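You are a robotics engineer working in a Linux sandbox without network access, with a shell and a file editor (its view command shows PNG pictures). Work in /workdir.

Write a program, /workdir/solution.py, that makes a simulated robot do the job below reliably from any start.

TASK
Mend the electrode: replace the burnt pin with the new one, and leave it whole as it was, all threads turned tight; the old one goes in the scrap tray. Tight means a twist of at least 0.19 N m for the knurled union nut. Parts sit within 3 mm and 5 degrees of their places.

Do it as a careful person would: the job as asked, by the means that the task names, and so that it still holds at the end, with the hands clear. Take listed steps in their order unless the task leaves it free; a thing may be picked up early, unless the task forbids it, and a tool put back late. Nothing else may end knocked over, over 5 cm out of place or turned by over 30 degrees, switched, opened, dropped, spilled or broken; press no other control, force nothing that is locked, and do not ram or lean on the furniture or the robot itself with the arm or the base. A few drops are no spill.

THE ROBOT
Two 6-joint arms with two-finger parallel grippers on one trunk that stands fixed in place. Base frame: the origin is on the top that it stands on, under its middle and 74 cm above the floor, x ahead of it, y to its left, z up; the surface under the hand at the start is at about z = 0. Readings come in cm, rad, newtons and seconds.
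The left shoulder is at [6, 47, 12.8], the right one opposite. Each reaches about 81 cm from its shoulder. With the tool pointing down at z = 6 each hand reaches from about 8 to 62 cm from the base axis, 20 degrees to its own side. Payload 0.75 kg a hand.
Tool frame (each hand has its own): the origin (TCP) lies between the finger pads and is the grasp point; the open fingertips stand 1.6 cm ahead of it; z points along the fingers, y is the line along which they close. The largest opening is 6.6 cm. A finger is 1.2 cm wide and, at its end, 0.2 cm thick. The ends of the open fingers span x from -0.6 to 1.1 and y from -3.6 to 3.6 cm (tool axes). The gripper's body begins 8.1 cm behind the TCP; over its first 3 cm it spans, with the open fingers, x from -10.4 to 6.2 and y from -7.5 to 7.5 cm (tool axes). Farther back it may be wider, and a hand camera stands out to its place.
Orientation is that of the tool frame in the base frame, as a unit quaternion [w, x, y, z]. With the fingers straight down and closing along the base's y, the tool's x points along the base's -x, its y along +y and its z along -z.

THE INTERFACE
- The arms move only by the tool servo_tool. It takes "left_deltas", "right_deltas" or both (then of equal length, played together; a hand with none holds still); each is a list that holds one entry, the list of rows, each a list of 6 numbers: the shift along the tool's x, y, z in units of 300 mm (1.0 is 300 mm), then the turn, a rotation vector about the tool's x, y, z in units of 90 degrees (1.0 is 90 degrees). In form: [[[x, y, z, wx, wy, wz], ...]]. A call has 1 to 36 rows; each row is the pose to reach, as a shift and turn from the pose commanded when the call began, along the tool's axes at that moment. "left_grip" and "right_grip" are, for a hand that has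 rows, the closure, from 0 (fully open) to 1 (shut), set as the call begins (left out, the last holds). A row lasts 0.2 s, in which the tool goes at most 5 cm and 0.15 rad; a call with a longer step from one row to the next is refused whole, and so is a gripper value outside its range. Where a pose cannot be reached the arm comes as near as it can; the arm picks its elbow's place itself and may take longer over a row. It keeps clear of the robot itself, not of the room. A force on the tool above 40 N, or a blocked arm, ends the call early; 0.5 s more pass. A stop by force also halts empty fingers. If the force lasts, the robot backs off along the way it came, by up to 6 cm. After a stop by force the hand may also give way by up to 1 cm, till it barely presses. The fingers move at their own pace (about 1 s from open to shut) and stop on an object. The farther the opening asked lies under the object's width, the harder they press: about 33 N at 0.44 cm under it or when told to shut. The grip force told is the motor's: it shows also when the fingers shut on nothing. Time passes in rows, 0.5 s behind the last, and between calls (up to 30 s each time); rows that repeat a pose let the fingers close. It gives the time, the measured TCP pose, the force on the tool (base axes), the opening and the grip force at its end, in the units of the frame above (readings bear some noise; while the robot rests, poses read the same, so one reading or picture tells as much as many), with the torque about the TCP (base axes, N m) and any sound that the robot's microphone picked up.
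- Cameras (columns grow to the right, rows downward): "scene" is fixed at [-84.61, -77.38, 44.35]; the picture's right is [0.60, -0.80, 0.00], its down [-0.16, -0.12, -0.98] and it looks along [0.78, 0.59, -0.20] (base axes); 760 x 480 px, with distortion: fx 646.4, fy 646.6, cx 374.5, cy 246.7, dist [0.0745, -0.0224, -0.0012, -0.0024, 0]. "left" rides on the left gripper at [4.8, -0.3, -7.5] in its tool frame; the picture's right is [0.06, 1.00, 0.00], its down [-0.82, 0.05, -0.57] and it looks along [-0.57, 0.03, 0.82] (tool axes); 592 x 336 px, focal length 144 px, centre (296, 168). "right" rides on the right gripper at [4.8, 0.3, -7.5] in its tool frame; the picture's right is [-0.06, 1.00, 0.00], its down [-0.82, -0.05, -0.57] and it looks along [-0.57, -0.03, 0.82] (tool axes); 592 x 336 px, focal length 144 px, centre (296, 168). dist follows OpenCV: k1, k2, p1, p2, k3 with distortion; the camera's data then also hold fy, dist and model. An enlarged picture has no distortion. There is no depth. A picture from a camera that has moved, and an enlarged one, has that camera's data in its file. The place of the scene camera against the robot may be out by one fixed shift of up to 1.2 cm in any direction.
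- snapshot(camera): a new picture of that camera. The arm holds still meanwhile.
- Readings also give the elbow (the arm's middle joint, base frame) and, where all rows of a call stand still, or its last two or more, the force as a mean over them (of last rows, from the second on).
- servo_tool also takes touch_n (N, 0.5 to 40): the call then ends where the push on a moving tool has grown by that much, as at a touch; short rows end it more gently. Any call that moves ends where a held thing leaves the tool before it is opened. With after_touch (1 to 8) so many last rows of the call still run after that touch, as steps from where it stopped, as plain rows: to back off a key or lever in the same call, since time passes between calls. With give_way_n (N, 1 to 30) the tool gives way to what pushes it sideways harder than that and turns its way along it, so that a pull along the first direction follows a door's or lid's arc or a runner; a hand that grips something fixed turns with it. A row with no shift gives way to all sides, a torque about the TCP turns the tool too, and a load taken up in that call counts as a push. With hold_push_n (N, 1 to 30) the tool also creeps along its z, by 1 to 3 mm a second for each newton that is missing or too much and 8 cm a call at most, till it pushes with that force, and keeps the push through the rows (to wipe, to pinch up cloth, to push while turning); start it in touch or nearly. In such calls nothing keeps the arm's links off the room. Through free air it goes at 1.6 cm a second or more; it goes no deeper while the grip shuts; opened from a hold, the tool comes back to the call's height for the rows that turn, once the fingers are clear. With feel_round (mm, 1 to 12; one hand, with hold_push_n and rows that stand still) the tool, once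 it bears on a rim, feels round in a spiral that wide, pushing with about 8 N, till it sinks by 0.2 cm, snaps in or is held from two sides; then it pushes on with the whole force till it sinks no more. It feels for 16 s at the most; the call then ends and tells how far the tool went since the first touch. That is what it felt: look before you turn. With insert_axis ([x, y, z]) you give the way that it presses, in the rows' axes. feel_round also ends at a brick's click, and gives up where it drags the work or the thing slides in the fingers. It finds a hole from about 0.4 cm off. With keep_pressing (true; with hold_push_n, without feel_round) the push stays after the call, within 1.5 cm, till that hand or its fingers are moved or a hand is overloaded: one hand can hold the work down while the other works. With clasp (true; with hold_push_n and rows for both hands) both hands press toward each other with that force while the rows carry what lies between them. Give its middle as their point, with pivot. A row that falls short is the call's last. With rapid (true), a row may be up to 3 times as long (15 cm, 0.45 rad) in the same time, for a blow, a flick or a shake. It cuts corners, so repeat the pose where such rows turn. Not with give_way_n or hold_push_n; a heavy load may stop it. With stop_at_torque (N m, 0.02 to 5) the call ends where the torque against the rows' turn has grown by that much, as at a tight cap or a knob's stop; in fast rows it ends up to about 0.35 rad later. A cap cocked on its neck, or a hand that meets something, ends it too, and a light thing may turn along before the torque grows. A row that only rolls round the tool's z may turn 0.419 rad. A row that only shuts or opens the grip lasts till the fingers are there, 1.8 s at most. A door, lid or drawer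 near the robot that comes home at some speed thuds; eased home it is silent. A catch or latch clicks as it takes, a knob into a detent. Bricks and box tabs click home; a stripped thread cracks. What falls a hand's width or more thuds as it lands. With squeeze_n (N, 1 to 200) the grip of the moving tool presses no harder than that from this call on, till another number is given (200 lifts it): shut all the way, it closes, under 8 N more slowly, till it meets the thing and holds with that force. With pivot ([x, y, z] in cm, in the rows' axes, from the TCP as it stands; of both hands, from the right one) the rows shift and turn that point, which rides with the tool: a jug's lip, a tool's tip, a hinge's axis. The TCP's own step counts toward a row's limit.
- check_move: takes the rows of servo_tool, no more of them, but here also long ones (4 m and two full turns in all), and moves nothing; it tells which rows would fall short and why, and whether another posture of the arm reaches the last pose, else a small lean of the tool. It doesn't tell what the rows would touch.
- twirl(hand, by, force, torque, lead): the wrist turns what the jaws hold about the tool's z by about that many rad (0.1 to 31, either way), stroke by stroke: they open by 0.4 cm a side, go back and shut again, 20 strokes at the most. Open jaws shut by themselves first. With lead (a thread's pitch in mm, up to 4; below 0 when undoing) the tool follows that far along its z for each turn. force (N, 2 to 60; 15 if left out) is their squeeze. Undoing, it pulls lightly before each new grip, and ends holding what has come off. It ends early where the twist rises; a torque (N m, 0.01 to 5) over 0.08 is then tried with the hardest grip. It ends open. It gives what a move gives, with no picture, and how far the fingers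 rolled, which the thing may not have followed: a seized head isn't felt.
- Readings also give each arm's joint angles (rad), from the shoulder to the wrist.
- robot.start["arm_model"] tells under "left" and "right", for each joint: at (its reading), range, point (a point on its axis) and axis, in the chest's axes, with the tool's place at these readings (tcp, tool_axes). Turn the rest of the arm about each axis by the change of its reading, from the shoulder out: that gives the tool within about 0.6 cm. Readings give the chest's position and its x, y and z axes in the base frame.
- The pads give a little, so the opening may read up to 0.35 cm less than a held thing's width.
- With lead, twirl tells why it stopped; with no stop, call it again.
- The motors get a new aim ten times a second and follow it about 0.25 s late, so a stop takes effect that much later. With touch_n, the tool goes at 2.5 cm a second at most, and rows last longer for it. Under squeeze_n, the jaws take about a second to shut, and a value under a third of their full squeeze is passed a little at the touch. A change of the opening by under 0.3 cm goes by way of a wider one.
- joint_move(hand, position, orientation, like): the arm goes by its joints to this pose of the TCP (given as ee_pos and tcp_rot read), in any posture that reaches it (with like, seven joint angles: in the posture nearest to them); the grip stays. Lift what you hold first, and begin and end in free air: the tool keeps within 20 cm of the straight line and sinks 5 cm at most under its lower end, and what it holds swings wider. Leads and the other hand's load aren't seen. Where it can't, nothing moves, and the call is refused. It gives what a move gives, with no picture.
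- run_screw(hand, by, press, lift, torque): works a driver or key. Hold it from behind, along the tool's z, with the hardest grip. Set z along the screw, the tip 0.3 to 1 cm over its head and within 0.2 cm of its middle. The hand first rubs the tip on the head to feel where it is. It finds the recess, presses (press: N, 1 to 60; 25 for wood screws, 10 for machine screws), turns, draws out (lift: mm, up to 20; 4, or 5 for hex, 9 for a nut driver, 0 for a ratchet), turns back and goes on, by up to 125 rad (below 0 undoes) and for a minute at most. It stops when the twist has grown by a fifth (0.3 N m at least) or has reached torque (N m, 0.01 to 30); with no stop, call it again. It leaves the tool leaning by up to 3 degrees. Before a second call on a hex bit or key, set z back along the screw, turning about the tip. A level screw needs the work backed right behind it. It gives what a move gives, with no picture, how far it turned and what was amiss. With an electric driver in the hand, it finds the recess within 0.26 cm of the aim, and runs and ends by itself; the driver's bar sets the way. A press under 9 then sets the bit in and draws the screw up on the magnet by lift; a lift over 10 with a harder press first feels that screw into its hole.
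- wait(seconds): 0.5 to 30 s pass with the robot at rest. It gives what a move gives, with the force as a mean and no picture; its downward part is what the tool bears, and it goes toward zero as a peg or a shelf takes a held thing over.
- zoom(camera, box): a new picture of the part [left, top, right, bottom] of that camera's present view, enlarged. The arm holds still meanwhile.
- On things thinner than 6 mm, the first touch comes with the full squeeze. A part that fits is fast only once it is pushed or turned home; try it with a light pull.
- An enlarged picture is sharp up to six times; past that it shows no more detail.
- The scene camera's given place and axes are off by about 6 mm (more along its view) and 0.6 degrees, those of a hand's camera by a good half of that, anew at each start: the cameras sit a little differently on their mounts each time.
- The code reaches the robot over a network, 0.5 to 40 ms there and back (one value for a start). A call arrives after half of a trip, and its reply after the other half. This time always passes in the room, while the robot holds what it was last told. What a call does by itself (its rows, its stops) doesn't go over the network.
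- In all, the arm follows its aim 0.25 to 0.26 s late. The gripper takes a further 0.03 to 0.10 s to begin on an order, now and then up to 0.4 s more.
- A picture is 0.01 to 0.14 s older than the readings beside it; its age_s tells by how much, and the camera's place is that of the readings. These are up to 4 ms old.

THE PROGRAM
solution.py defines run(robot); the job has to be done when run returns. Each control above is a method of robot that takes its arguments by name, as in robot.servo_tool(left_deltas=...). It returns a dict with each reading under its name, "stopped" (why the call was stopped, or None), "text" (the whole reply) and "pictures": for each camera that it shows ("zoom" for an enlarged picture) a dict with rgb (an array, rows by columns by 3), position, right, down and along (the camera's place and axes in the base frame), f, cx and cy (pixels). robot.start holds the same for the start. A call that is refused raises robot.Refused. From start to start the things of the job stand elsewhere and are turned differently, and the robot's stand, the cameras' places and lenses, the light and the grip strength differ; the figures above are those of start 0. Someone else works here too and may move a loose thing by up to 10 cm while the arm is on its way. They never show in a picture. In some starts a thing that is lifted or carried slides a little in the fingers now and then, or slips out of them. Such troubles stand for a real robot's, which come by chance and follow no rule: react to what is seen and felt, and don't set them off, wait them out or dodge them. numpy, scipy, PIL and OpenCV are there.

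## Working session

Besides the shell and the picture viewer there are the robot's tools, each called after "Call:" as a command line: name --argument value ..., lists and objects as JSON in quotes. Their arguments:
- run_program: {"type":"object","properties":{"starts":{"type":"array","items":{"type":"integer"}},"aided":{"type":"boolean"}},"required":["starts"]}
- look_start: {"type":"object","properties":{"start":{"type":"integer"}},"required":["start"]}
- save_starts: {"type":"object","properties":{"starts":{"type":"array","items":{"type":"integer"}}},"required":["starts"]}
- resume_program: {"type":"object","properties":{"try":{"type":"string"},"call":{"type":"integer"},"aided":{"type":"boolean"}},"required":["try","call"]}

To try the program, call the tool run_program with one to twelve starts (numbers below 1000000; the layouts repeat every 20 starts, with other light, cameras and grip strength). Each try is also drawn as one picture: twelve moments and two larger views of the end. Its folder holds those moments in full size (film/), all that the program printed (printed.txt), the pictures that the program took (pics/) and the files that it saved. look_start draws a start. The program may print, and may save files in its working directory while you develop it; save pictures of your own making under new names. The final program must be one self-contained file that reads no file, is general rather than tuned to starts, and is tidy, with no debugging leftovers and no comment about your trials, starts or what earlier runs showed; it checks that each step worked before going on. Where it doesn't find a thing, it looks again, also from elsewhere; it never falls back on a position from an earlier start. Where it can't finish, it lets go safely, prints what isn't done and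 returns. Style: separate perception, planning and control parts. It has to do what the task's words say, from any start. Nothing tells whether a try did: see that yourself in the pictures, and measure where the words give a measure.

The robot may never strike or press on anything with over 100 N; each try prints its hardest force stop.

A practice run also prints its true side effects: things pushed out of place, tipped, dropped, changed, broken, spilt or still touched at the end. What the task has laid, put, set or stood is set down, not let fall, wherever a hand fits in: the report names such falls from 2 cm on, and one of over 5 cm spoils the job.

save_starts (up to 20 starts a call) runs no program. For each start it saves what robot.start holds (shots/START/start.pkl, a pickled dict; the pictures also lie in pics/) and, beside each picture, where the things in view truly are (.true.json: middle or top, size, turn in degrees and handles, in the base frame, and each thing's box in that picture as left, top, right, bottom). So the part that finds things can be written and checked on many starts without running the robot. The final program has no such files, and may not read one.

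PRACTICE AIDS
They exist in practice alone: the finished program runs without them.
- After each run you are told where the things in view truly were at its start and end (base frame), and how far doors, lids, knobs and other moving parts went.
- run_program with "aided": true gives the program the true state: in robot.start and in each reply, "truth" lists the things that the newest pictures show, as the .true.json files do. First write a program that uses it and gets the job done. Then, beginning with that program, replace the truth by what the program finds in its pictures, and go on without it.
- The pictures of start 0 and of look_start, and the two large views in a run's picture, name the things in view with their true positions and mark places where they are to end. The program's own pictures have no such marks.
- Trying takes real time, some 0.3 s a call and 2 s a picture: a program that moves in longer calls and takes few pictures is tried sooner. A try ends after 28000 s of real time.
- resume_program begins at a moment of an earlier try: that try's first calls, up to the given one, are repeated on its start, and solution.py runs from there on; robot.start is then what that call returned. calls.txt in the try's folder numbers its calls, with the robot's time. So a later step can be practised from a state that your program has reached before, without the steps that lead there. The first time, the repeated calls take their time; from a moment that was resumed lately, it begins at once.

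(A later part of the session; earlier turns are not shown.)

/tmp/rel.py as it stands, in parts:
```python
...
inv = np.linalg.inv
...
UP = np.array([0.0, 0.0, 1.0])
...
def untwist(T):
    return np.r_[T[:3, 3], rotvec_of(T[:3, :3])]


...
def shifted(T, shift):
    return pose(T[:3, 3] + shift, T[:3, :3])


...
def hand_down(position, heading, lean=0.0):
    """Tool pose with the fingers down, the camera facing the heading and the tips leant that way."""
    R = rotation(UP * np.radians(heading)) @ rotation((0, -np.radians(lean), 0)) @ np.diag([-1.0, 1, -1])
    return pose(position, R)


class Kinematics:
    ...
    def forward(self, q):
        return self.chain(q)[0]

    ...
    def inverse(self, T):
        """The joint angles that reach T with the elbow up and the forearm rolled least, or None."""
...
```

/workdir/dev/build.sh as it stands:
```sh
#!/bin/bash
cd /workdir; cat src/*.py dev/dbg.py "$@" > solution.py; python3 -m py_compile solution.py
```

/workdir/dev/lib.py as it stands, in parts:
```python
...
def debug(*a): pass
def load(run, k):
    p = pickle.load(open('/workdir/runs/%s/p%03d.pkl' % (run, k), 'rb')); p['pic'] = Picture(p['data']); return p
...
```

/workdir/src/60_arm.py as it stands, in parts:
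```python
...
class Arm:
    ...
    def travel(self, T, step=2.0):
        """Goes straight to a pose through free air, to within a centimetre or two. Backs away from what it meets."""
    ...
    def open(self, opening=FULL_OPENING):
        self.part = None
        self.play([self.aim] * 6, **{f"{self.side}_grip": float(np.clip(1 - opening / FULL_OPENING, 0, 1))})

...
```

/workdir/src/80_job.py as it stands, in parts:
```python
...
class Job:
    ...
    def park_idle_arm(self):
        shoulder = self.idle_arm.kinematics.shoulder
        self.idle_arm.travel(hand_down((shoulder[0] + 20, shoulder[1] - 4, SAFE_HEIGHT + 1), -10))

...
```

Call:
run_program --starts '[320,321,322,323,324,325,326,327,328,329,330,331]' --aided true

```text
start 320: the program ran to its end; ended at 825 s after 384 calls; force stops 0; side effects: none; picture: runs/055_start320/film.png
truly, at the start (base frame, cm): new pin middle [18.1, -18.8, 2.9], turned -79.0 degrees; electrode head middle [8.0, -10.0, 8.4], turned -90.0 degrees; knurled union nut middle [8.0, -10.0, 7.7], turned -90.0 degrees; burnt pin middle [8.0, -10.0, 8.4], turned -90.0 degrees; pin stand middle [7.5, -26.5, 1.0], turned -90.0 degrees
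truly, at the end (base frame, cm): new pin middle [8.0, -10.0, 8.4], turned 180.0 degrees; electrode head middle [8.0, -10.0, 8.4], turned -93.0 degrees; knurled union nut middle [8.0, -10.0, 7.7], turned 41.0 degrees; burnt pin middle [7.7, 10.5, 1.1], turned 5.0 degrees; scrap tray top [8.5, 12.5, 0.4], turned -87.0 degrees; leaflet middle [33.1, -1.5, 13.3], turned -91.0 degrees; pin stand middle [7.5, -26.5, 1.0], turned -90.0 degrees; scrap tray middle [8.5, 12.5, 1.5], turned -87.0 degrees
The union nut is tight: the wrist read 0.58 N m.
The electrode is mended.
GAP 0.0 top 0.63

start 321: the program ran to its end; ended at 849 s after 403 calls; force stops 0; side effects: none; picture: runs/055_start321/film.png
truly, at the start (base frame, cm): new pin middle [22.1, -18.8, 2.9], turned 74.0 degrees; electrode head middle [13.0, -5.0, 8.4], turned -90.0 degrees; knurled union nut middle [13.0, -5.0, 7.7], turned -90.0 degrees; burnt pin middle [13.0, -5.0, 8.4], turned -90.0 degrees; scrap tray top [13.5, 17.5, 0.4], turned -87.0 degrees; leaflet middle [45.1, 1.0, 13.3], turned -92.0 degrees; pin stand middle [12.5, -21.5, 1.0], turned -90.0 degrees; scrap tray middle [13.5, 17.5, 1.5], turned -87.0 degrees
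truly, at the end (base frame, cm): new pin middle [13.0, -5.0, 8.4], turned 95.0 degrees; electrode head middle [13.0, -5.0, 8.4], turned -28.0 degrees; knurled union nut middle [13.0, -5.0, 7.7], turned 54.0 degrees; burnt pin middle [13.2, 15.2, 1.1], turned 69.0 degrees; scrap tray top [13.5, 17.5, 0.4], turned -87.0 degrees; pin stand middle [12.5, -21.5, 1.0], turned -90.0 degrees; scrap tray middle [13.5, 17.5, 1.5], turned -87.0 degrees; leaflet middle [45.1, 1.0, 13.3], turned -92.0 degrees
The union nut is tight: the wrist read 0.60 N m.
The electrode is mended.
GAP 0.0 top 0.63

start 322: the program ran to its end; ended at 845 s after 401 calls; force stops 0; side effects: none; picture: runs/055_start322/film.png
truly, at the start (base frame, cm): new pin middle [22.8, -8.3, 2.9], turned 165.0 degrees; electrode head middle [13.0, -10.0, 8.4], turned -90.0 degrees; knurled union nut middle [13.0, -10.0, 7.7], turned -90.0 degrees; burnt pin middle [13.0, -10.0, 8.4], turned -90.0 degrees; leaflet middle [40.8, -8.4, 13.3], turned -91.0 degrees; pin stand middle [12.5, -26.5, 1.0], turned -90.0 degrees
truly, at the end (base frame, cm): new pin middle [13.0, -10.0, 8.4], turned 179.0 degrees; electrode head middle [13.0, -10.0, 8.4], turned -83.0 degrees; knurled union nut middle [13.0, -10.0, 7.7], turned -149.0 degrees; burnt pin middle [14.0, 10.5, 1.1], turned 20.0 degrees; pin stand middle [12.5, -26.5, 1.0], turned -90.0 degrees; leaflet middle [40.8, -8.4, 13.3], turned -91.0 degrees; scrap tray middle [13.5, 12.5, 1.5], turned -87.0 degrees
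The union nut is tight: the wrist read 0.54 N m.
The electrode is mended.
GAP 0.0 top 0.61

start 323: the program ran to its end; ended at 649 s after 332 calls; force stops 0; side effects: none; picture: runs/055_start323/film.png
truly, at the start (base frame, cm): new pin middle [8.2, -33.5, 2.9], turned -41.0 degrees; electrode head middle [8.0, -10.0, 8.4], turned -90.0 degrees; knurled union nut middle [8.0, -10.0, 7.7], turned -90.0 degrees; burnt pin middle [8.0, -10.0, 8.4], turned -90.0 degrees; pin stand middle [7.5, -26.5, 1.0], turned -90.0 degrees
truly, at the end (base frame, cm): new pin middle [8.0, -10.0, 8.4], turned -35.0 degrees; electrode head middle [8.0, -10.0, 8.4], turned -64.0 degrees; knurled union nut middle [6.8, -0.1, 1.0], turned 49.0 degrees; burnt pin middle [8.2, 10.6, 1.1], turned 7.0 degrees; scrap tray top [8.5, 12.5, 0.4], turned -87.0 degrees; scrap tray middle [8.5, 12.5, 1.5], turned -87.0 degrees; pin stand middle [7.5, -26.5, 1.0], turned -90.0 degrees; leaflet middle [42.8, 0.2, 13.3], turned -91.0 degrees
Trouble: the union nut slipped out of the fingers.
Trouble: the right arm fell short of its goal.
Trouble: a place is out of the arm's reach.
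Trouble: the right arm fell short of its goal.
Trouble: the right arm fell short of its goal.
Trouble: the right arm fell short of its goal.
Trouble: the right arm fell short of its goal.
Trouble: the right arm fell short of its goal.
Trouble: the right arm fell short of its goal.
Trouble: the right arm fell short of its goal.
Trouble: the right arm fell short of its goal.
Not done: tightening the union nut.

start 324: the program ran to its end; ended at 852 s after 411 calls; force stops 0; side effects: none; picture: runs/055_start324/film.png
truly, at the start (base frame, cm): new pin middle [3.9, -26.7, 2.9], turned -141.0 degrees; electrode head middle [13.0, -10.0, 8.4], turned -90.0 degrees; knurled union nut middle [13.0, -10.0, 7.7], turned -90.0 degrees; burnt pin middle [13.0, -10.0, 8.4], turned -90.0 degrees; scrap tray top [13.5, 12.5, 0.4], turned -87.0 degrees; pin stand middle [12.5, -26.5, 1.0], turned -90.0 degrees; leaflet middle [44.4, -7.1, 13.3], turned -69.0 degrees
truly, at the end (base frame, cm): new pin middle [13.0, -10.0, 8.4], turned -159.0 degrees; electrode head middle [13.0, -10.0, 8.4], turned -164.0 degrees; knurled union nut middle [13.0, -10.0, 7.7], turned 57.0 degrees; burnt pin middle [13.0, 10.4, 1.1], turned 14.0 degrees; scrap tray top [13.5, 12.5, 0.4], turned -87.0 degrees; pin stand middle [12.5, -26.5, 1.0], turned -90.0 degrees; scrap tray middle [13.5, 12.5, 1.5], turned -87.0 degrees; leaflet middle [44.4, -7.1, 13.3], turned -69.0 degrees
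Trouble: the electrode head is no longer where it was.
The union nut is tight: the wrist read 0.55 N m.
The electrode is mended.
GAP 0.0 top 0.73

start 325: the program ran to its end; ended at 842 s after 394 calls; force stops 0; side effects: none; picture: runs/055_start325/film.png
truly, at the start (base frame, cm): new pin middle [1.6, -22.3, 2.9], turned -176.0 degrees; electrode head middle [8.0, -10.0, 8.4], turned -90.0 degrees; knurled union nut middle [8.0, -10.0, 7.7], turned -90.0 degrees; burnt pin middle [8.0, -10.0, 8.4], turned -90.0 degrees; leaflet middle [38.1, -13.9, 13.3], turned -107.0 degrees
truly, at the end (base frame, cm): new pin middle [8.0, -10.0, 8.4], turned 169.0 degrees; electrode head middle [8.0, -10.0, 8.4], turned -21.0 degrees; knurled union nut middle [8.0, -10.0, 7.7], turned 43.0 degrees; burnt pin middle [8.5, 10.3, 1.1], turned 168.0 degrees; scrap tray top [8.5, 12.5, 0.4], turned -87.0 degrees; pin stand middle [7.5, -26.5, 1.0], turned -90.0 degrees; leaflet middle [38.1, -13.9, 13.3], turned -107.0 degrees; scrap tray middle [8.5, 12.5, 1.5], turned -87.0 degrees
Trouble: the electrode head slipped out of the fingers.
The union nut is tight: the wrist read 0.82 N m.
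The electrode is mended.
GAP 0.0 top 0.68

start 326: the program ran to its end; ended at 836 s after 395 calls; force stops 0; side effects: none; picture: runs/055_start326/film.png
truly, at the start (base frame, cm): new pin middle [21.6, -22.5, 2.9], turned -117.0 degrees; electrode head middle [13.0, -10.0, 8.4], turned -90.0 degrees; knurled union nut middle [13.0, -10.0, 7.7], turned -90.0 degrees; burnt pin middle [13.0, -10.0, 8.4], turned -90.0 degrees; pin stand middle [12.5, -26.5, 1.0], turned -90.0 degrees; leaflet middle [40.9, -10.6, 13.3], turned -84.0 degrees
truly, at the end (base frame, cm): new pin middle [13.0, -10.0, 8.4], turned -96.0 degrees; electrode head middle [13.0, -10.0, 8.4], turned -99.0 degrees; knurled union nut middle [13.0, -10.0, 7.7], turned -121.0 degrees; burnt pin middle [13.1, 10.6, 1.1], turned -1.0 degrees; pin stand middle [12.5, -26.5, 1.0], turned -90.0 degrees; leaflet middle [40.9, -10.6, 13.3], turned -84.0 degrees; scrap tray middle [13.5, 12.5, 1.5], turned -87.0 degrees
The union nut is tight: the wrist read 0.57 N m.
The electrode is mended.
GAP 0.0 top 0.64

start 327: the program ran to its end; ended at 1022 s after 518 calls; force stops 1, the hardest at 41 N; side effects: none; picture: runs/055_start327/film.png
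truly, at the start (base frame, cm): new pin middle [17.3, -19.6, 2.9], turned 48.0 degrees; electrode head middle [13.0, 0.0, 8.4], turned -90.0 degrees; knurled union nut middle [13.0, 0.0, 7.7], turned -90.0 degrees; burnt pin middle [13.0, 0.0, 8.4], turned -90.0 degrees; scrap tray top [13.5, 22.5, 0.4], turned -87.0 degrees; leaflet middle [37.9, -1.8, 13.3], turned -71.0 degrees; pin stand middle [12.5, -16.5, 1.0], turned -90.0 degrees; scrap tray middle [13.5, 22.5, 1.5], turned -87.0 degrees
truly, at the end (base frame, cm): new pin middle [13.0, 0.0, 8.4], turned 62.0 degrees; electrode head middle [13.0, 0.0, 8.4], turned -25.0 degrees; knurled union nut middle [13.0, 0.0, 7.7], turned -15.0 degrees; burnt pin middle [13.5, 21.6, 1.1], turned 11.0 degrees; scrap tray top [13.5, 22.5, 0.4], turned -87.0 degrees; leaflet middle [37.9, -1.8, 13.3], turned -71.0 degrees; pin stand middle [12.5, -16.5, 1.0], turned -90.0 degrees; scrap tray middle [13.5, 22.5, 1.5], turned -87.0 degrees
Trouble: the union nut is no longer where it was.
Trouble: the right arm fell short of its goal.
Trouble: the right arm fell short of its goal.
Trouble: the right arm fell short of its goal.
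Trouble: the right arm fell short of its goal.
Trouble: the right arm met something and stopped.
Trouble: the right arm fell short of its goal.
Trouble: the right arm fell short of its goal.
Trouble: the right arm fell short of its goal.
The union nut is tight: the wrist read 0.51 N m.
The electrode is mended.
GAP 3.0 top 0.82

start 328: the program ran to its end; ended at 836 s after 393 calls; force stops 0; side effects: none; picture: runs/055_start328/film.png
truly, at the start (base frame, cm): new pin middle [11.5, -4.1, 2.9], turned 36.0 degrees; electrode head middle [23.0, -10.0, 8.4], turned -90.0 degrees; knurled union nut middle [23.0, -10.0, 7.7], turned -90.0 degrees; burnt pin middle [23.0, -10.0, 8.4], turned -90.0 degrees; scrap tray top [23.5, 12.5, 0.4], turned -87.0 degrees; scrap tray middle [23.5, 12.5, 1.5], turned -87.0 degrees; leaflet middle [48.9, -14.6, 13.3], turned -105.0 degrees; pin stand middle [22.5, -26.5, 1.0], turned -90.0 degrees
truly, at the end (base frame, cm): new pin middle [23.0, -10.0, 8.4], turned 6.0 degrees; electrode head middle [23.0, -10.0, 8.4], turned -71.0 degrees; knurled union nut middle [23.0, -10.0, 7.7], turned 50.0 degrees; burnt pin middle [23.0, 10.6, 1.1], turned -12.0 degrees; scrap tray top [23.5, 12.5, 0.4], turned -87.0 degrees; leaflet middle [48.9, -14.6, 13.3], turned -105.0 degrees; pin stand middle [22.5, -26.5, 1.0], turned -90.0 degrees; scrap tray middle [23.5, 12.5, 1.5], turned -87.0 degrees
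The union nut is tight: the wrist read 0.46 N m.
The electrode is mended.
GAP 1.0 top 0.68

start 329: the program ran to its end; ended at 863 s after 422 calls; force stops 0; side effects: none; picture: runs/055_start329/film.png
truly, at the start (base frame, cm): new pin middle [7.5, -16.7, 2.9], turned -116.0 degrees; electrode head middle [23.0, -10.0, 8.4], turned -90.0 degrees; knurled union nut middle [23.0, -10.0, 7.7], turned -90.0 degrees; burnt pin middle [23.0, -10.0, 8.4], turned -90.0 degrees; scrap tray top [23.5, 12.5, 0.4], turned -87.0 degrees; pin stand middle [22.5, -26.5, 1.0], turned -90.0 degrees
truly, at the end (base frame, cm): new pin middle [23.0, -10.0, 8.4], turned -135.0 degrees; electrode head middle [23.0, -10.0, 8.4], turned -43.0 degrees; knurled union nut middle [23.0, -10.0, 7.7], turned 49.0 degrees; burnt pin middle [23.3, 10.5, 1.1], turned 88.0 degrees; scrap tray top [23.5, 12.5, 0.4], turned -87.0 degrees; pin stand middle [22.5, -26.5, 1.0], turned -90.0 degrees; scrap tray middle [23.5, 12.5, 1.5], turned -87.0 degrees; leaflet middle [56.0, -1.8, 13.3], turned -91.0 degrees
The union nut is tight: the wrist read 0.62 N m.
The electrode is mended.
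GAP 1.0 top 0.65

start 330: the program ran to its end; ended at 857 s after 416 calls; force stops 0; side effects: none; picture: runs/055_start330/film.png
truly, at the start (base frame, cm): new pin middle [24.4, -2.3, 2.9], turned -67.0 degrees; electrode head middle [18.0, -10.0, 8.4], turned -90.0 degrees; knurled union nut middle [18.0, -10.0, 7.7], turned -90.0 degrees; burnt pin middle [18.0, -10.0, 8.4], turned -90.0 degrees; scrap tray top [18.5, 12.5, 0.4], turned -87.0 degrees; pin stand middle [17.5, -26.5, 1.0], turned -90.0 degrees; leaflet middle [44.2, -3.2, 13.3], turned -105.0 degrees
truly, at the end (base frame, cm): new pin middle [18.0, -10.0, 8.4], turned -64.0 degrees; electrode head middle [18.0, -10.0, 8.4], turned -87.0 degrees; knurled union nut middle [18.0, -10.0, 7.7], turned -138.0 degrees; burnt pin middle [18.3, 10.4, 1.1], turned 12.0 degrees; scrap tray top [18.5, 12.5, 0.4], turned -87.0 degrees; pin stand middle [17.5, -26.5, 1.0], turned -90.0 degrees; leaflet middle [44.2, -3.2, 13.3], turned -105.0 degrees; scrap tray middle [18.5, 12.5, 1.5], turned -87.0 degrees
The union nut is tight: the wrist read 0.55 N m.
The electrode is mended.
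GAP 0.0 top 0.63

start 331: the program ran to its end; ended at 844 s after 394 calls; force stops 0; side effects: none; picture: runs/055_start331/film.png
truly, at the start (base frame, cm): new pin middle [17.2, -23.5, 2.9], turned -100.0 degrees; electrode head middle [13.0, 0.0, 8.4], turned -90.0 degrees; knurled union nut middle [13.0, 0.0, 7.7], turned -90.0 degrees; burnt pin middle [13.0, 0.0, 8.4], turned -90.0 degrees; scrap tray top [13.5, 22.5, 0.4], turned -87.0 degrees; leaflet middle [38.1, 12.8, 13.3], turned -95.0 degrees; pin stand middle [12.5, -16.5, 1.0], turned -90.0 degrees; scrap tray middle [13.5, 22.5, 1.5], turned -87.0 degrees
truly, at the end (base frame, cm): new pin middle [13.0, 0.0, 8.4], turned -84.0 degrees; electrode head middle [13.0, 0.0, 8.4], turned -62.0 degrees; knurled union nut middle [13.0, 0.0, 7.7], turned 52.0 degrees; burnt pin middle [12.9, 20.3, 1.1], turned 2.0 degrees; scrap tray top [13.5, 22.5, 0.4], turned -87.0 degrees; pin stand middle [12.5, -16.5, 1.0], turned -90.0 degrees; leaflet middle [38.1, 12.8, 13.3], turned -95.0 degrees; scrap tray middle [13.5, 22.5, 1.5], turned -87.0 degrees
The union nut is tight: the wrist read 0.69 N m.
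The electrode is mended.
GAP 0.0 top 0.73
```

```bash
cd /workdir
grep -n "CHECKPOINT\|TROUBLE" runs/055_start323/out.txt runs/055_start327/out.txt | cut -c1-150; sed -n '/slipped out/,$p' runs/055_start323/out.txt | grep -v "^  sag\|rests" | cut -c1-330 | head -50
```

```text
runs/055_start323/out.txt:1:CHECKPOINT 1 parking the idle arm
runs/055_start323/out.txt:8:CHECKPOINT 7 finding the welder
runs/055_start323/out.txt:24:CHECKPOINT 22 measuring the welder's place
runs/055_start323/out.txt:74:TROUBLE the union nut slipped out of the fingers 226.2
runs/055_start323/out.txt:93:CHECKPOINT 122 taking off the union nut
runs/055_start323/out.txt:122:CHECKPOINT 155 taking off the head
runs/055_start323/out.txt:150:CHECKPOINT 187 scrapping the burnt pin
runs/055_start323/out.txt:194:CHECKPOINT 230 fitting the new pin
runs/055_start323/out.txt:236:CHECKPOINT 264 fitting the head
runs/055_start323/out.txt:247:TROUBLE the right arm fell short of its goal 570.3
runs/055_start323/out.txt:255:TROUBLE a place is out of the arm's reach 573.3
runs/055_start323/out.txt:267:TROUBLE the right arm fell short of its goal 589.2
runs/055_start323/out.txt:278:TROUBLE the right arm fell short of its goal 602.4
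runs/055_start323/out.txt:287:TROUBLE the right arm fell short of its goal 614.8
runs/055_start323/out.txt:298:TROUBLE the right arm fell short of its goal 635.8
runs/055_start323/out.txt:302:TROUBLE the right arm fell short of its goal 639.2
runs/055_start323/out.txt:306:TROUBLE the right arm fell short of its goal 641.5
runs/055_start323/out.txt:310:TROUBLE the right arm fell short of its goal 643.8
runs/055_start323/out.txt:314:TROUBLE the right arm fell short of its goal 646.1
runs/055_start327/out.txt:1:CHECKPOINT 1 parking the idle arm
runs/055_start327/out.txt:8:CHECKPOINT 7 finding the welder
runs/055_start327/out.txt:24:CHECKPOINT 22 measuring the welder's place
runs/055_start327/out.txt:85:CHECKPOINT 101 taking off the union nut
runs/055_start327/out.txt:116:CHECKPOINT 133 taking off the head
runs/055_start327/out.txt:143:CHECKPOINT 163 scrapping the burnt pin
runs/055_start327/out.txt:185:CHECKPOINT 198 fitting the new pin
runs/055_start327/out.txt:229:CHECKPOINT 233 fitting the head
runs/055_start327/out.txt:241:TROUBLE the union nut is no longer where it was 516.8
runs/055_start327/out.txt:257:TROUBLE the right arm fell short of its goal 532.6
runs/055_start327/out.txt:265:TROUBLE the right arm fell short of its goal 543.0
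runs/055_start327/out.txt:278:TROUBLE the right arm fell short of its goal 558.0
runs/055_start327/out.txt:287:TROUBLE the right arm fell short of its goal 571.1
runs/055_start327/out.txt:304:TROUBLE the right arm met something and stopped 591.8
runs/055_start327/out.txt:315:TROUBLE the right arm fell short of its goal 604.0
runs/055_start327/out.txt:325:TROUBLE the right arm fell short of its goal 612.7
runs/055_start327/out.txt:336:TROUBLE the right arm fell short of its goal 621.3
runs/055_start327/out.txt:496:CHECKPOINT 501 tightening the union nut
TROUBLE the union nut slipped out of the fingers 226.2
  pic 16 call 95
welder 0.681 49 [-0.   -0.06  0.06  0.13  0.03 -0.06]
  pic 17 call 96
seated union nut [-0.01  0.01  8.07] 0.353
  pic 18 call 99
  pic 19 call 102
sight union nut None
  pic 20 call 104
  pic 21 call 106
sight union nut None
   [107 servo_tool] None | heard: thud
  pic 22 call 108
  pic 23 call 113
sight union nut None
  pic 24 call 118
  pic 25 call 122
sight union nut (array([-1.02,  9.88,  1.94]), 180, np.float64(0.93))
CHECKPOINT 122 taking off the union nut
glide [ 0.01  0.2  12.  ] miss [0.01 0.25 0.36] [ 0.62  0.14 -0.  ]
glide [ 0.01  0.2  12.  ] miss [ 0.02  0.05 -0.14] [-0.11 -0.03  0.02]
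glide [ 0.01  0.2  10.  ] miss [-0.01 -0.01  0.25] [-0.02  0.08 -0.02]
glide [ 0.01  0.2  10.  ] miss [ 0.04 -0.07 -0.25] [ 0.02 -0.13  0.19]
glide [ 0.01  0.2  10.  ] miss [-0.03 -0.12 -0.28] [-0.52 -0.   -0.23]
glide [ 0.01  0.2  10.  ] miss [-0.08 -0.03  0.03] [-0.03  0.09  0.01]
shut 2.28
glide [-0.05  0.14 10.86] miss [ 0.06 -0.07 -0.21] [-0.33  0.02  0.11]
glide [-0.05  0.14 11.66] miss [ 0.01  0.04 -0.  ] [ 0.02  0.11 -0.13]
glide [-0.05  0.14 12.56] miss [0.04 0.07 0.04] [0.08 0.   0.13]
glide [-0.05  0.14 13.46] miss [ 0.04 -0.07 -0.16] [-0.15  0.09 -0.26]
glide [-0.05  0.14 15.06] miss [0.01 0.01 0.08] [ 0.01  0.01 -0.09]
placing 0 0 0 -10.416 [11. -1.  0.]
  pic 26 call 142
  pic 27 call 143
held electrode head 0.846 0.924 [0.  0.  0.2]
  pic 28 call 146
glide [11.05 -0.87  4.26] miss [-0.12  0.04  0.3 ] [ 0.08 -0.23  0.16]
glide [11.05 -0.87  2.71] miss [0.02 0.25 0.26] [ 0.61 -0.12  0.21]
glide [11.05 -0.87  2.97] miss [-0.07  0.19  0.02] [0.48 0.08 0.1 ]
glide [11.05 -0.87  5.8 ] miss [-0.09 -0.09 -0.31] [-0.4   0.25  0.02]
  pic 29 call 153
  pic 30 call 155
sight electrode head (array([11.01, -0.81, -0.01]), 0, np.float64(0.92))
CHECKPOINT 155 taking off the head
  pic 31 call 159
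tray [-0.71 22.68  0.  ] (array([ 0.94, 22.69,  0.  ]), True)
  pic 32 call 160
contents 0.0
glide [ 0.01  0.2  12.1 ] miss [0.02 0.29 0.21] [0.63 0.13 0.16]
glide [ 0.01  0.2  12.1 ] miss [ 0.08 -0.13 -0.18] [-0.45 -0.03 -0.16]
```

```bash
cd /workdir; sed -n '/no longer where/,$p' runs/055_start327/out.txt | grep -v "^  sag\|rests\|^  pic\|^screw" | cut -c1-330 | head -50
```

```text
TROUBLE the union nut is no longer where it was 516.8
sight union nut (array([ -2.65, -34.15,   0.02]), 0, np.float64(0.93))
grasp 0.5 [ -2.6  -33.95   1.92] turn 0.021 lean 0.0 open 6.6
glide [ -2.6  -33.95   4.78] miss [-0.03  0.02 -0.  ] [ 0.41 -0.01  0.01]
follow union nut [ -2.6  -33.97  -0.05] 0.77 0.752
glide [ -2.55 -33.77   2.9 ] miss [-0.03 -0.05  0.02] [-0.1   0.03  0.11]
follow union nut [ -2.6  -33.92  -0.02] 0.712 0.772
   [256 servo_tool] None | right hand out of reach, approached as far as the arm can: row 4 (row 4: the arm would meet the robot's body; short by 0.4 cm and 0.017 rad)
TROUBLE the right arm fell short of its goal 532.6
sight union nut (array([ -2.63, -34.17,   0.02]), 0, np.float64(0.91))
grasp 2.302 [ -2.63 -33.96   1.92] turn 14.801 lean 0.0 open 6.6
   [264 servo_tool] None | right hand out of reach, approached as far as the arm can: row 4 (row 4: the arm would meet the robot's body; short by 0.5 cm and 0.017 rad)
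TROUBLE the right arm fell short of its goal 543.0
sight union nut (array([ -2.64, -34.18,   0.06]), 0, np.float64(0.93))
grasp 2.502 [ -2.54 -33.99   1.96] turn -14.785 lean 0.0 open 6.6
glide [ -2.54 -33.99   4.82] miss [ 0.04 -0.15 -0.13] [ 0.09 -0.2   0.09]
follow union nut [ -2.58 -34.15   0.09] 0.748 0.764
glide [ -2.47 -33.95   2.9 ] miss [0.14 0.33 0.02] [ 0.46 -0.38  0.69]
   [275 servo_tool] None | right hand out of reach, approached as far as the arm can: row 2 (row 2: the arm would meet the robot's body; short by 0.4 cm and 0.017 rad)
TROUBLE the right arm fell short of its goal 558.0
sight union nut (array([ -2.62, -34.17,   0.01]), 0, np.float64(0.92))
grasp 3.0 [ -2.79 -33.55   1.95] turn 28.726 lean -18.0 open 6.6
placing 0 -18 0 -9.398 [  9. -22.   0.]
   [284 servo_tool] None | right hand out of reach, approached as far as the arm can: row 6 (row 6: the arm would meet the robot's body; short by 0.4 cm and 0.017 rad)
TROUBLE the right arm fell short of its goal 571.1
sight union nut (array([ -2.63, -34.16,   0.09]), 0, np.float64(0.93))
grasp 3.0 [ -2.17 -33.7    2.03] turn -28.721 lean -18.0 open 6.6
placing 0 -18 0 -9.472 [  9. -21.   0.]
glide [ -2.17 -33.7    4.81] miss [-0.04 -0.11 -0.06] [-0.    0.27  0.32]
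follow union nut [ -2.6  -34.19   0.1 ] 0.89 0.681
glide [ -2.15 -33.72   2.87] miss [0.09 0.03 0.04] [ 0.15 -0.15  0.04]
follow union nut [ -2.56 -34.2    0.08] 0.902 0.685
   [297 servo_tool] stopped in row 9 (right hand): the force on the tool passed its limit at 41 N (the readings are from after the stop); the commanded pose is now the measured one | stopped in row 9 (right hand): the force on the tool passed its limit at 41 N (the readings are from after the stop); the commanded pose is now the
TROUBLE the right arm met something and stopped 591.8
sight union nut (array([ -2.62, -34.14,   0.02]), 0, np.float64(0.91))
grasp 1.882 [ -2.44 -34.03   1.92] turn -44.411 lean 0.0 open 6.6
   [304 servo_tool] None | right hand out of reach, approached as far as the arm can: row 12 (row 12: the arm would meet the robot's body; short by 0.5 cm and 0.035 rad)
   [305 servo_tool] None | right hand out of reach, approached as far as the arm can: row 1 (row 1: the arm would meet the robot's body; short by 0.5 cm and 0.035 rad)
   [306 servo_tool] None | right hand out of reach, approached as far as the arm can: row 1 (row 1: the arm would meet the robot's body; short by 0.6 cm and 0.035 rad)
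   [308 servo_tool] None | right hand out of reach, approached as far as the arm can: row 1 (row 1: the arm would meet the robot's body; short by 0.4 cm and 0.017 rad)
TROUBLE the right arm fell short of its goal 604.0
sight union nut (array([ -2.62, -34.15,   0.02]), 0, np.float64(0.93))
grasp 1.896 [ -2.71 -33.97   1.92] turn 44.434 lean 0.0 open 6.6
   [314 servo_tool] None | right hand out of reach, approached as far as the arm can: row 9 (row 9: the arm would meet the robot's body; short by 0.5 cm and 0.035 rad)
   [315 servo_tool] None | right hand out of reach, approached as far as the arm can: row 1 (row 1: the arm would meet the robot's body; short by 0.7 cm and 0.07 rad)
   [316 servo_tool] None | right hand out of reach, approached as far as the arm can: row 1 (row 1: the arm would meet the robot's body; short by 0.7 cm and 0.07 rad)
TROUBLE the right arm fell short of its goal 612.7
sight union nut (array([ -2.63, -34.16,   0.05]), 0, np.float64(0.92))
grasp 3.2 [ -2.01 -33.99   2.  ] turn -57.745 lean -18.0 open 6.6
placing 0 -18 0 -9.472 [  9. -21.   0.]
```

```bash
cd /workdir; sed -n '236,$p' runs/055_start323/out.txt | grep -v "^  sag\|rests\|^  pic" | sed 's/right hand out of reach, approached as far as the arm can//' | cut -c1-200 | head -64; echo; sed -n '336,372p' runs/055_start327/out.txt | grep -v "^  sag\|rests\|^  pic" | cut -c1-200; sed -n '40,85p' runs/055_start327/out.txt | grep "placing\|sight"
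```

```text
CHECKPOINT 264 fitting the head
sight union nut (array([-0.98,  9.91,  1.94]), 180, np.float64(0.93))
grasp 9.4 [-0.79 10.53  1.88] turn -14.8 lean -18.0 open 6.6
placing 180 -18 0 -10.42 [11.  0.  0.]
   [272 servo_tool] None | : row 7 (row 7: the arm would meet the robot's body; short by 0.6 cm and 0.017 rad)
   [273 servo_tool] None | : row 1 (row 1: the arm would meet the robot's body; short by 1.0 cm and 0.035 rad)
   [274 servo_tool] None | : row 1 (row 1: the arm would meet the robot's body; short by 1.1 cm and 0.035 rad)
TROUBLE the right arm fell short of its goal 570.3
sight union nut (array([-1.01,  9.92,  1.93]), 180, np.float64(0.93))
grasp 9.997 [-0.82  9.08  1.65] turn -164.724 lean -35.0 open 6.6
placing 90 53 -0.055 -9.661 [14. -5.  0.]
TROUBLE a place is out of the arm's reach 573.3
sight union nut (array([-1.02,  9.92,  1.93]), 180, np.float64(0.93))
grasp 10.136 [-0.99 10.01  2.09] turn 165.026 lean 24.0 open 6.6
placing 180 24 0 -10.34 [12.  0.  0.]
   [286 servo_tool] None | : row 8 (row 8: the arm would meet the robot's body; short by 0.4 cm and 0.017 rad)
   [287 servo_tool] None | : row 1 (row 1: the arm would meet the robot's body; short by 0.6 cm and 0.035 rad)
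   [288 servo_tool] None | : row 1 (row 1: the arm would meet the robot's body; short by 0.7 cm and 0.035 rad)
   [290 servo_tool] None | : row 1 (row 1: the arm would meet the robot's body; short by 1.2 cm and 0.017 rad)
TROUBLE the right arm fell short of its goal 589.2
sight union nut (array([-1.01,  9.9 ,  1.93]), 180, np.float64(0.93))
grasp 10.13 [-1.09 10.25  2.03] turn 14.889 lean 0.0 open 6.6
placing 180 0 0 -10.34 [12.  0.  0.]
   [297 servo_tool] None | : row 6 (row 6: the arm would meet the robot's body; short by 1.7 cm and 0.035 rad)
   [298 servo_tool] None | : row 1 (row 1: the arm would meet the robot's body; short by 1.2 cm and 0.035 rad)
   [299 servo_tool] None | : row 1 (row 1: the arm would meet the robot's body; short by 1.2 cm and 0.035 rad)
TROUBLE the right arm fell short of its goal 602.4
sight union nut (array([-1.  ,  9.9 ,  1.93]), 180, np.float64(0.94))
grasp 10.483 [-0.55 10.64  1.65] turn -29.484 lean -35.0 open 5.2
placing 90 53 -0.222 -9.661 [14. -5.  0.]
   [308 servo_tool] None | : row 1 (row 1: the arm would meet the robot's body; short by 0.4 cm and 0.0 rad)
TROUBLE the right arm fell short of its goal 614.8
sight union nut (array([-1.02,  9.9 ,  1.92]), 180, np.float64(0.92))
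grasp 10.52 [-1.47  9.18  1.64] turn 149.467 lean -35.0 open 5.2
placing 90 53 0.198 -9.661 [14. -5.  0.]
   [317 servo_tool] None | : row 11 (row 11: the arm would meet the robot's body; short by 0.5 cm and 0.035 rad)
   [318 servo_tool] None | : row 2 (row 2: the arm would meet the robot's body; short by 0.5 cm and 0.052 rad)
   [319 servo_tool] None | : row 1 (row 1: the arm would meet the robot's body; short by 0.3 cm and 0.035 rad)
TROUBLE the right arm fell short of its goal 635.8
   [320 servo_tool] None | : row 7 (row 7: the arm would meet the robot's body; short by 0.2 cm and 0.105 rad)
   [321 servo_tool] None | : row 1 (row 1: the arm would meet the robot's body; short by 0.2 cm and 0.087 rad)
   [322 servo_tool] None | : row 1 (row 1: the arm would meet the robot's body; short by 0.2 cm and 0.087 rad)
TROUBLE the right arm fell short of its goal 639.2
   [323 servo_tool] None | : row 1 (row 1: the arm would meet the robot's body; short by 0.2 cm and 0.087 rad)
   [324 servo_tool] None | : row 1 (row 1: the arm would meet the robot's body; short by 0.2 cm and 0.087 rad)
   [325 servo_tool] None | : row 1 (row 1: the arm would meet the robot's body; short by 0.2 cm and 0.087 rad)
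TROUBLE the right arm fell short of its goal 641.5
   [326 servo_tool] None | : row 1 (row 1: the arm would meet the robot's body; short by 0.2 cm and 0.087 rad)
   [327 servo_tool] None | : row 1 (row 1: the arm would meet the robot's body; short by 0.2 cm and 0.087 rad)
   [328 servo_tool] None | : row 1 (row 1: the arm would meet the robot's body; short by 0.2 cm and 0.087 rad)
TROUBLE the right arm fell short of its goal 643.8
   [329 servo_tool] None | : row 1 (row 1: the arm would meet the robot's body; short by 0.2 cm and 0.087 rad)
   [330 servo_tool] None | : row 1 (row 1: the arm would meet the robot's body; short by 0.2 cm and 0.087 rad)
   [331 servo_tool] None | : row 1 (row 1: the arm would meet the robot's body; short by 0.2 cm and 0.087 rad)
TROUBLE the right arm fell short of its goal 646.1

TROUBLE the right arm fell short of its goal 621.3
sight union nut (array([ -2.61, -34.16,   0.03]), 0, np.float64(0.92))
grasp 3.383 [ -3.04 -33.42   1.75] turn 42.595 lean -35.0 open 6.6
placing 0 -35 0 -9.3 [  7. -24.   0.]
glide [ -3.04 -33.42   4.59] miss [ 0.03 -0.21 -0.16] [-0.65 -0.14 -1.17]
follow union nut [ -2.8  -34.21   0.04] 1.0 0.678
glide [ -3.23 -33.46   2.7 ] miss [-0.03  0.05 -0.01] [0.2  0.05 0.1 ]
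follow union nut [ -2.8  -34.17   0.03] 0.992 0.687
glide [ -3.24 -33.42   1.05] miss [0.   0.09 0.68] [-0.09  0.04  0.34]
touch 0.326
glide [ -3.24 -33.42   2.08] miss [ 0.02 -0.04  0.03] [ 0.16 -0.1   0.08]
shut 4.1
glide [ -3.24 -33.42   3.58] miss [ 0.06 -0.32 -0.15] [-0.33 -0.16  0.08]
placing 0 -35 0 -9.3 [  7. -24.   0.]
held union nut 0.79 0.806 [0.   0.   0.35]
glide [  7.39 -23.29   2.98] miss [-0.05  0.   -0.11] [-0.32  0.14  0.14]
glide [  7.39 -23.29   1.43] miss [-0.02  0.11  0.6 ] [ 0.21 -0.12  0.09]
glide [  7.39 -23.29   2.03] miss [-0.01  0.05  0.  ] [ 0.09 -0.06  0.2 ]
glide [  7.39 -23.29   6.8 ] miss [-0.21 -0.18 -0.18] [-0.5   0.35  0.12]
sight union nut (array([  7.18, -23.84,   0.02]), 0, np.float64(0.94))
grasp 0.6 [  7.23 -23.64   1.92] turn 14.89 lean 0.0 open 6.6
placing 0 0 0 -8.925 [ -1. -26.   0.]
sight union nut (array([ -0.97, -26.08,   0.04]), 0, np.float64(0.94))
```

```bash
cd /workdir; cat dev/lib.py dev/mont.py; ls runs/055_start323/film runs/055_start323 | head -80 | tr '\n' ' '; python3 - <<'E'
import pickle,numpy as np
s=pickle.load(open('/workdir/shots/0/start.pkl','rb'))
m=s['arm_model']['right']
for k,v in m.items(): print(k, np.round(np.array(v,float),2).tolist() if k!='note' and not isinstance(v,str) else v)
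E
```

```text
import glob, pickle, sys
for _f in sorted(glob.glob('/workdir/src/*.py')): exec(compile(open(_f).read(), _f, 'exec'))
np.set_printoptions(precision=3, suppress=True, linewidth=200)
def debug(*a): pass
def load(run, k):
    p = pickle.load(open('/workdir/runs/%s/p%03d.pkl' % (run, k), 'rb')); p['pic'] = Picture(p['data']); return p
def draw(pic, pts, colour=(0,255,0), im=None, s=2):
    im = cv2.resize(pic.rgb, None, fx=s, fy=s, interpolation=cv2.INTER_CUBIC) if im is None else im
    for x, y in pts:
        if abs(x) < 1e4 and abs(y) < 1e4: cv2.circle(im, (int((x+.5)*s*8), int((y+.5)*s*8)), 8, colour, -1, cv2.LINE_AA, 3)
    return im
def save(ims, path='/tmp/m1.png', cols=2):
    h = max(i.shape[0] for i in ims); w = max(i.shape[1] for i in ims)
    M = np.zeros((h*((len(ims)+cols-1)//cols), w*cols, 3), np.uint8)
    for k, i in enumerate(ims): M[k//cols*h:k//cols*h+i.shape[0], k%cols*w:k%cols*w+i.shape[1]] = i
    cv2.imwrite(path, M[..., ::-1])
def tr(p,n):
    for t in p['truth'] or []:
        if t['name']==n and 'centre' in t: return np.array(t['centre'])
def ready(run,k,table=None):
    p=load(run,k); pic=p['pic']; pic.camera=p['camera']; pic.table=p.get('table') if table is None else table
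    for h in finger_hulls(p['opening']): pic.mask(apply(inv(p['mount']),h))
    return p,pic
import sys
from PIL import Image, ImageDraw
out=sys.argv[1]; cols=int(sys.argv[2]); fs=sys.argv[3:]
ims=[Image.open(f).convert('RGB') for f in fs]
w=max(i.width for i in ims); h=max(i.height for i in ims)
M=Image.new('RGB',(w*cols,h*((len(ims)+cols-1)//cols)))
for k,(i,f) in enumerate(zip(ims,fs)):
    ImageDraw.Draw(i).text((2,2),f.split('/')[-1],fill=(255,255,0))
    M.paste(i,((k%cols)*w,(k//cols)*h))
M.save(out)
runs/055_start323: calls.txt ck1.pkl ck122.pkl ck155.pkl ck187.pkl ck22.pkl ck230.pkl ck264.pkl ck7.pkl film film.png out.txt p000.pkl p001.pkl p002.pkl p003.pkl p004.pkl p005.pkl p006.pkl p007.pkl p008.pkl p009.pkl p010.pkl p011.pkl p012.pkl p013.pkl p014.pkl p015.pkl p016.pkl p017.pkl p018.pkl p019.pkl p020.pkl p021.pkl p022.pkl p023.pkl p024.pkl p025.pkl p026.pkl p027.pkl p028.pkl p029.pkl p030.pkl p031.pkl p032.pkl p033.pkl p034.pkl p035.pkl p036.pkl p037.pkl p038.pkl p039.pkl p040.pkl p041.pkl p042.pkl p043.pkl p044.pkl p045.pkl p046.pkl p047.pkl p048.pkl p049.pkl p050.pkl p051.pkl p052.pkl p053.pkl p054.pkl p055.pkl p056.pkl p057.pkl p058.pkl p059.pkl p060.pkl p061.pkl p062.pkl p063.pkl p064.pkl p065.pkl p066.pkl at [0.52, -0.2, 0.0, 1.42, -0.0, 1.94, 0.52]
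range [[-3.05, 3.05], [-1.82, 1.22], [0.0, 0.0], [0.03, 3.11], [-3.05, 3.05], [-1.83, 2.2], [-3.05, 3.05]]
point [[6.0, -47.0, -4.8], [6.0, -47.0, 0.0], [6.0, -47.0, 0.0], [5.84, -47.09, 30.59], [22.13, -37.71, 37.42], [30.28, -33.03, 40.83], [30.13, -33.11, 30.36]]
axis [[0.0, 0.0, 1.0], [-0.5, 0.87, 0.0], [0.0, 0.0, 0.0], [-0.5, 0.87, 0.0], [0.81, 0.47, 0.34], [-0.5, 0.87, -0.0], [-0.01, -0.01, -1.0]]
slides [0.0, 0.0, 0.0, 0.0, 0.0, 0.0, 0.0]
tcp [30.01, -33.19, 20.86]
tool_axes [[-1.0, -0.0, 0.01], [-0.0, 1.0, -0.01], [-0.01, -0.01, -1.0]]
```

```bash
cd /workdir; cat > dev/z3.py <<'E'
import time
def run(robot):
    job = Job(robot); arm = job.arm; plan = job.plan
    job.park_idle_arm()
    arm.travel(hand_down((16, -10, 31), 70))
    def check(poses):
        origin = inv(arm.kinematics.forward(arm.aim))
        rows = [untwist(origin @ T) / np.repeat([30, np.pi / 2], 3) for T in poses]
        t = time.time()
        try: r = robot.check_move(right_deltas=[np.array(rows).tolist()])
        except robot.Refused as e: return {'text': 'REFUSED ' + str(e)}
        return r
    P = np.array([6.8, -0.1, 1.9])
    r = check([hand_down((12, 0, 16), 90), hand_down(P + 4 * UP, 90), hand_down(P, 90), hand_down(P + (6, 0, 0), 90)])
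    debug(r)
    r = check([hand_down((12, 0, 16), 90), hand_down((16, 0, 4), 90)])
    debug(r)
    for h in range(-90, 271, 30):
        for lean in (-35, -18, 0, 24, 45):
            T = hand_down(P, h, lean)
            if arm.kinematics.inverse(T) is None: continue
            r = check([shifted(T, (8, 0, 14)), shifted(T, 4 * UP), T])
            debug('C', h, lean, r['text'][:300].replace('\n', ' / '))
E
dev/build.sh dev/z3.py
```

```text
(no output)
```

Call:
run_program --starts '[323]' --aided true

```text
start 323: the program ran to its end; ended at 9 s after 67 calls; force stops 0; side effects: none; picture: runs/056_start323/film.png
truly, at the start (base frame, cm): new pin middle [8.2, -33.5, 2.9], turned -41.0 degrees; electrode head middle [8.0, -10.0, 8.4], turned -90.0 degrees; knurled union nut middle [8.0, -10.0, 7.7], turned -90.0 degrees; burnt pin middle [8.0, -10.0, 8.4], turned -90.0 degrees; pin stand middle [7.5, -26.5, 1.0], turned -90.0 degrees
truly, at the end (base frame, cm): new pin middle [8.2, -33.5, 2.9], turned -41.0 degrees; electrode head middle [8.0, -10.0, 8.4], turned -90.0 degrees; knurled union nut middle [8.0, -10.0, 7.7], turned -90.0 degrees; burnt pin middle [8.0, -10.0, 8.4], turned -90.0 degrees; scrap tray top [8.5, 12.5, 0.4], turned -87.0 degrees; pin stand middle [7.5, -26.5, 1.0], turned -90.0 degrees; leaflet middle [42.8, 0.2, 13.3], turned -91.0 degrees; scrap tray middle [8.5, 12.5, 1.5], turned -87.0 degrees
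```

```bash
cd /workdir; head -2 runs/056_start323/out.txt | cut -c1-900; tail -n +3 runs/056_start323/out.txt | sed 's/right hand//; s/the arm would meet the robot.s body/BODY/g; s/would fall short//' | cut -c1-170 | head -24; python3 dev/mont.py /tmp/m1.png 2 $(ls runs/055_start323/film/* | tail -2) 
```

```text
{'stopped': None, 'text': "right hand would fall short: row 2, 3, 4 (row 2: the arm would meet the robot's body; short by 2.6 cm and 0.0 rad; another posture of the arm reaches the last pose)", 'right hand would fall short': "row 2, 3, 4 (row 2: the arm would meet the robot's body; short by 2.6 cm and 0.0 rad; another posture of the arm reaches the last pose)", 'truth': [{'name': 'new pin', 'centre': [8.2, -33.5, 2.9], 'size': [1.6, 1.6, 5.7], 'yaw': -41.0, 'tilt': 0, 'foot_top_z': [0.0, 5.7]}, {'name': 'electrode head', 'centre': [8.0, -10.0, 8.4], 'size': [3.0, 2.9, 2.7], 'yaw': -90.0, 'tilt': 0, 'foot_top_z': [7.0, 9.7]}, {'name': 'knurled union nut', 'centre': [8.0, -10.0, 7.7], 'size': [4.2, 4.2, 1.9], 'yaw': -90.0, 'tilt': 0, 'foot_top_z': [6.7, 8.6]}, {'name': 'burnt pin', 'centre': [8.0, -10.0, 8.4], 'size': [1.6, 1.6, 5.7], 'yaw': -90.0, 'tilt': 0, 'foot_top_z': [5.5, 11.2]}, {'
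{'stopped': None, 'text': 'every row is in reach', 'every row is in reach': '', 'truth': [{'name': 'new pin', 'centre': [8.2, -33.5, 2.9], 'size': [1.6, 1.6, 5.7], 'yaw': -41.0, 'tilt': 0, 'foot_top_z': [0.0, 5.7]}, {'name': 'electrode head', 'centre': [8.0, -10.0, 8.4], 'size': [3.0, 2.9, 2.7], 'yaw': -90.0, 'tilt': 0, 'foot_top_z': [7.0, 9.7]}, {'name': 'knurled union nut', 'centre': [8.0, -10.0, 7.7], 'size': [4.2, 4.2, 1.9], 'yaw': -90.0, 'tilt': 0, 'foot_top_z': [6.7, 8.6]}, {'name': 'burnt pin', 'centre': [8.0, -10.0, 8.4], 'size': [1.6, 1.6, 5.7], 'yaw': -90.0, 'tilt': 0, 'foot_top_z': [5.5, 11.2]}, {'name': 'pin stand', 'centre': [7.5, -26.5, 1.0], 'size': [6.4, 5.0, 2.0], 'yaw': -90.0, 'tilt': 0, 'foot_top_z': [0.0, 2.0]}, {'name': 'leaflet', 'centre': [42.8, 0.2, 13.3], 'size': [42.0, 19.3, 26.5], 'yaw': -91.0, 'tilt': 0, 'foot_top_z': [0.0, 26.5]}, {'name': 'scrap tray', 'cent
C -90 -35  : row 2, 3 (row 2: BODY; short by 2.0 cm and 0.0 rad; no clear posture reaches the last pose from here)
C -90 -18  : row 2, 3 (row 2: BODY; short by 2.0 cm and 0.0 rad; no clear posture reaches the last pose from here)
C -90 0  : row 2, 3 (row 2: joint 6 at its end (1 is at the shoulder); short by 3.4 cm and 0.017 rad; no clear posture reaches the last pose from here)
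C -90 24  : row 2, 3 (row 2: joint 6 at its end (1 is at the shoulder); short by 4.5 cm and 0.0 rad; no clear posture reaches the last pose from here)
C -60 -35  : row 2, 3 (row 2: BODY; short by 1.1 cm and 0.0 rad; no clear posture reaches the last pose from here)
C -60 -18  : row 2, 3 (row 2: BODY; short by 1.5 cm and 0.0 rad; no clear posture reaches the last pose from here)
C -60 0  : row 2, 3 (row 2: BODY; short by 2.1 cm and 0.0 rad; no clear posture reaches the last pose from here)
C -60 24  : row 2, 3 (row 2: BODY; short by 3.7 cm and 0.0 rad; no clear posture reaches the last pose from here)
C -60 45  : row 1, 2, 3 (row 1: joint 5 at its end (1 is at the shoulder); short by 2.6 cm and 0.332 rad; no clear posture reaches the last pose from here)
C -30 -35  : row 2, 3 (row 2: BODY; short by 0.5 cm and 0.0 rad; no clear posture reaches the last pose from here; it does with the tool turned by [-0.367, 0.209, 0.297] 
C -30 -18  : row 2, 3 (row 2: BODY; short by 0.7 cm and 0.0 rad; no clear posture reaches the last pose from here)
C -30 0  : row 2, 3 (row 2: BODY; short by 0.8 cm and 0.0 rad; no clear posture reaches the last pose from here)
C -30 24  : row 2, 3 (row 2: BODY; short by 1.9 cm and 0.0 rad; no clear posture reaches the last pose from here)
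C -30 45  : row 2, 3 (row 2: BODY; short by 8.9 cm and 0.0 rad; no clear posture reaches the last pose from here)
C 0 -35 every row is in reach
C 0 -18 every row is in reach
C 0 0  : row 3 (row 3: BODY; short by 3.7 cm and 0.0 rad; no clear posture reaches the last pose from here; it does with the tool turned by [-0.192, 0.192, 0.0] rad about
C 0 24  : row 2, 3 (row 2: BODY; short by 4.4 cm and 0.0 rad; no clear posture reaches the last pose from here)
C 0 45  : row 2, 3 (row 2: BODY; short by 10.1 cm and 0.0 rad; no clear posture reaches the last pose from here)
C 30 -35  : row 2, 3 (row 2: BODY; short by 0.7 cm and 0.0 rad; no clear posture reaches the last pose from here; it does with the tool turned by [0.367, 0.209, -0.297] r
C 30 -18  : row 2, 3 (row 2: BODY; short by 0.8 cm and 0.0 rad; no clear posture reaches the last pose from here)
C 30 0  : row 2, 3 (row 2: BODY; short by 0.9 cm and 0.0 rad; no clear posture reaches the last pose from here)
C 30 24  : row 2, 3 (row 2: BODY; short by 2.2 cm and 0.0 rad; no clear posture reaches the last pose from here)
C 30 45  : row 2, 3 (row 2: BODY; short by 5.4 cm and 0.0 rad; no clear posture reaches the last pose from here)
```

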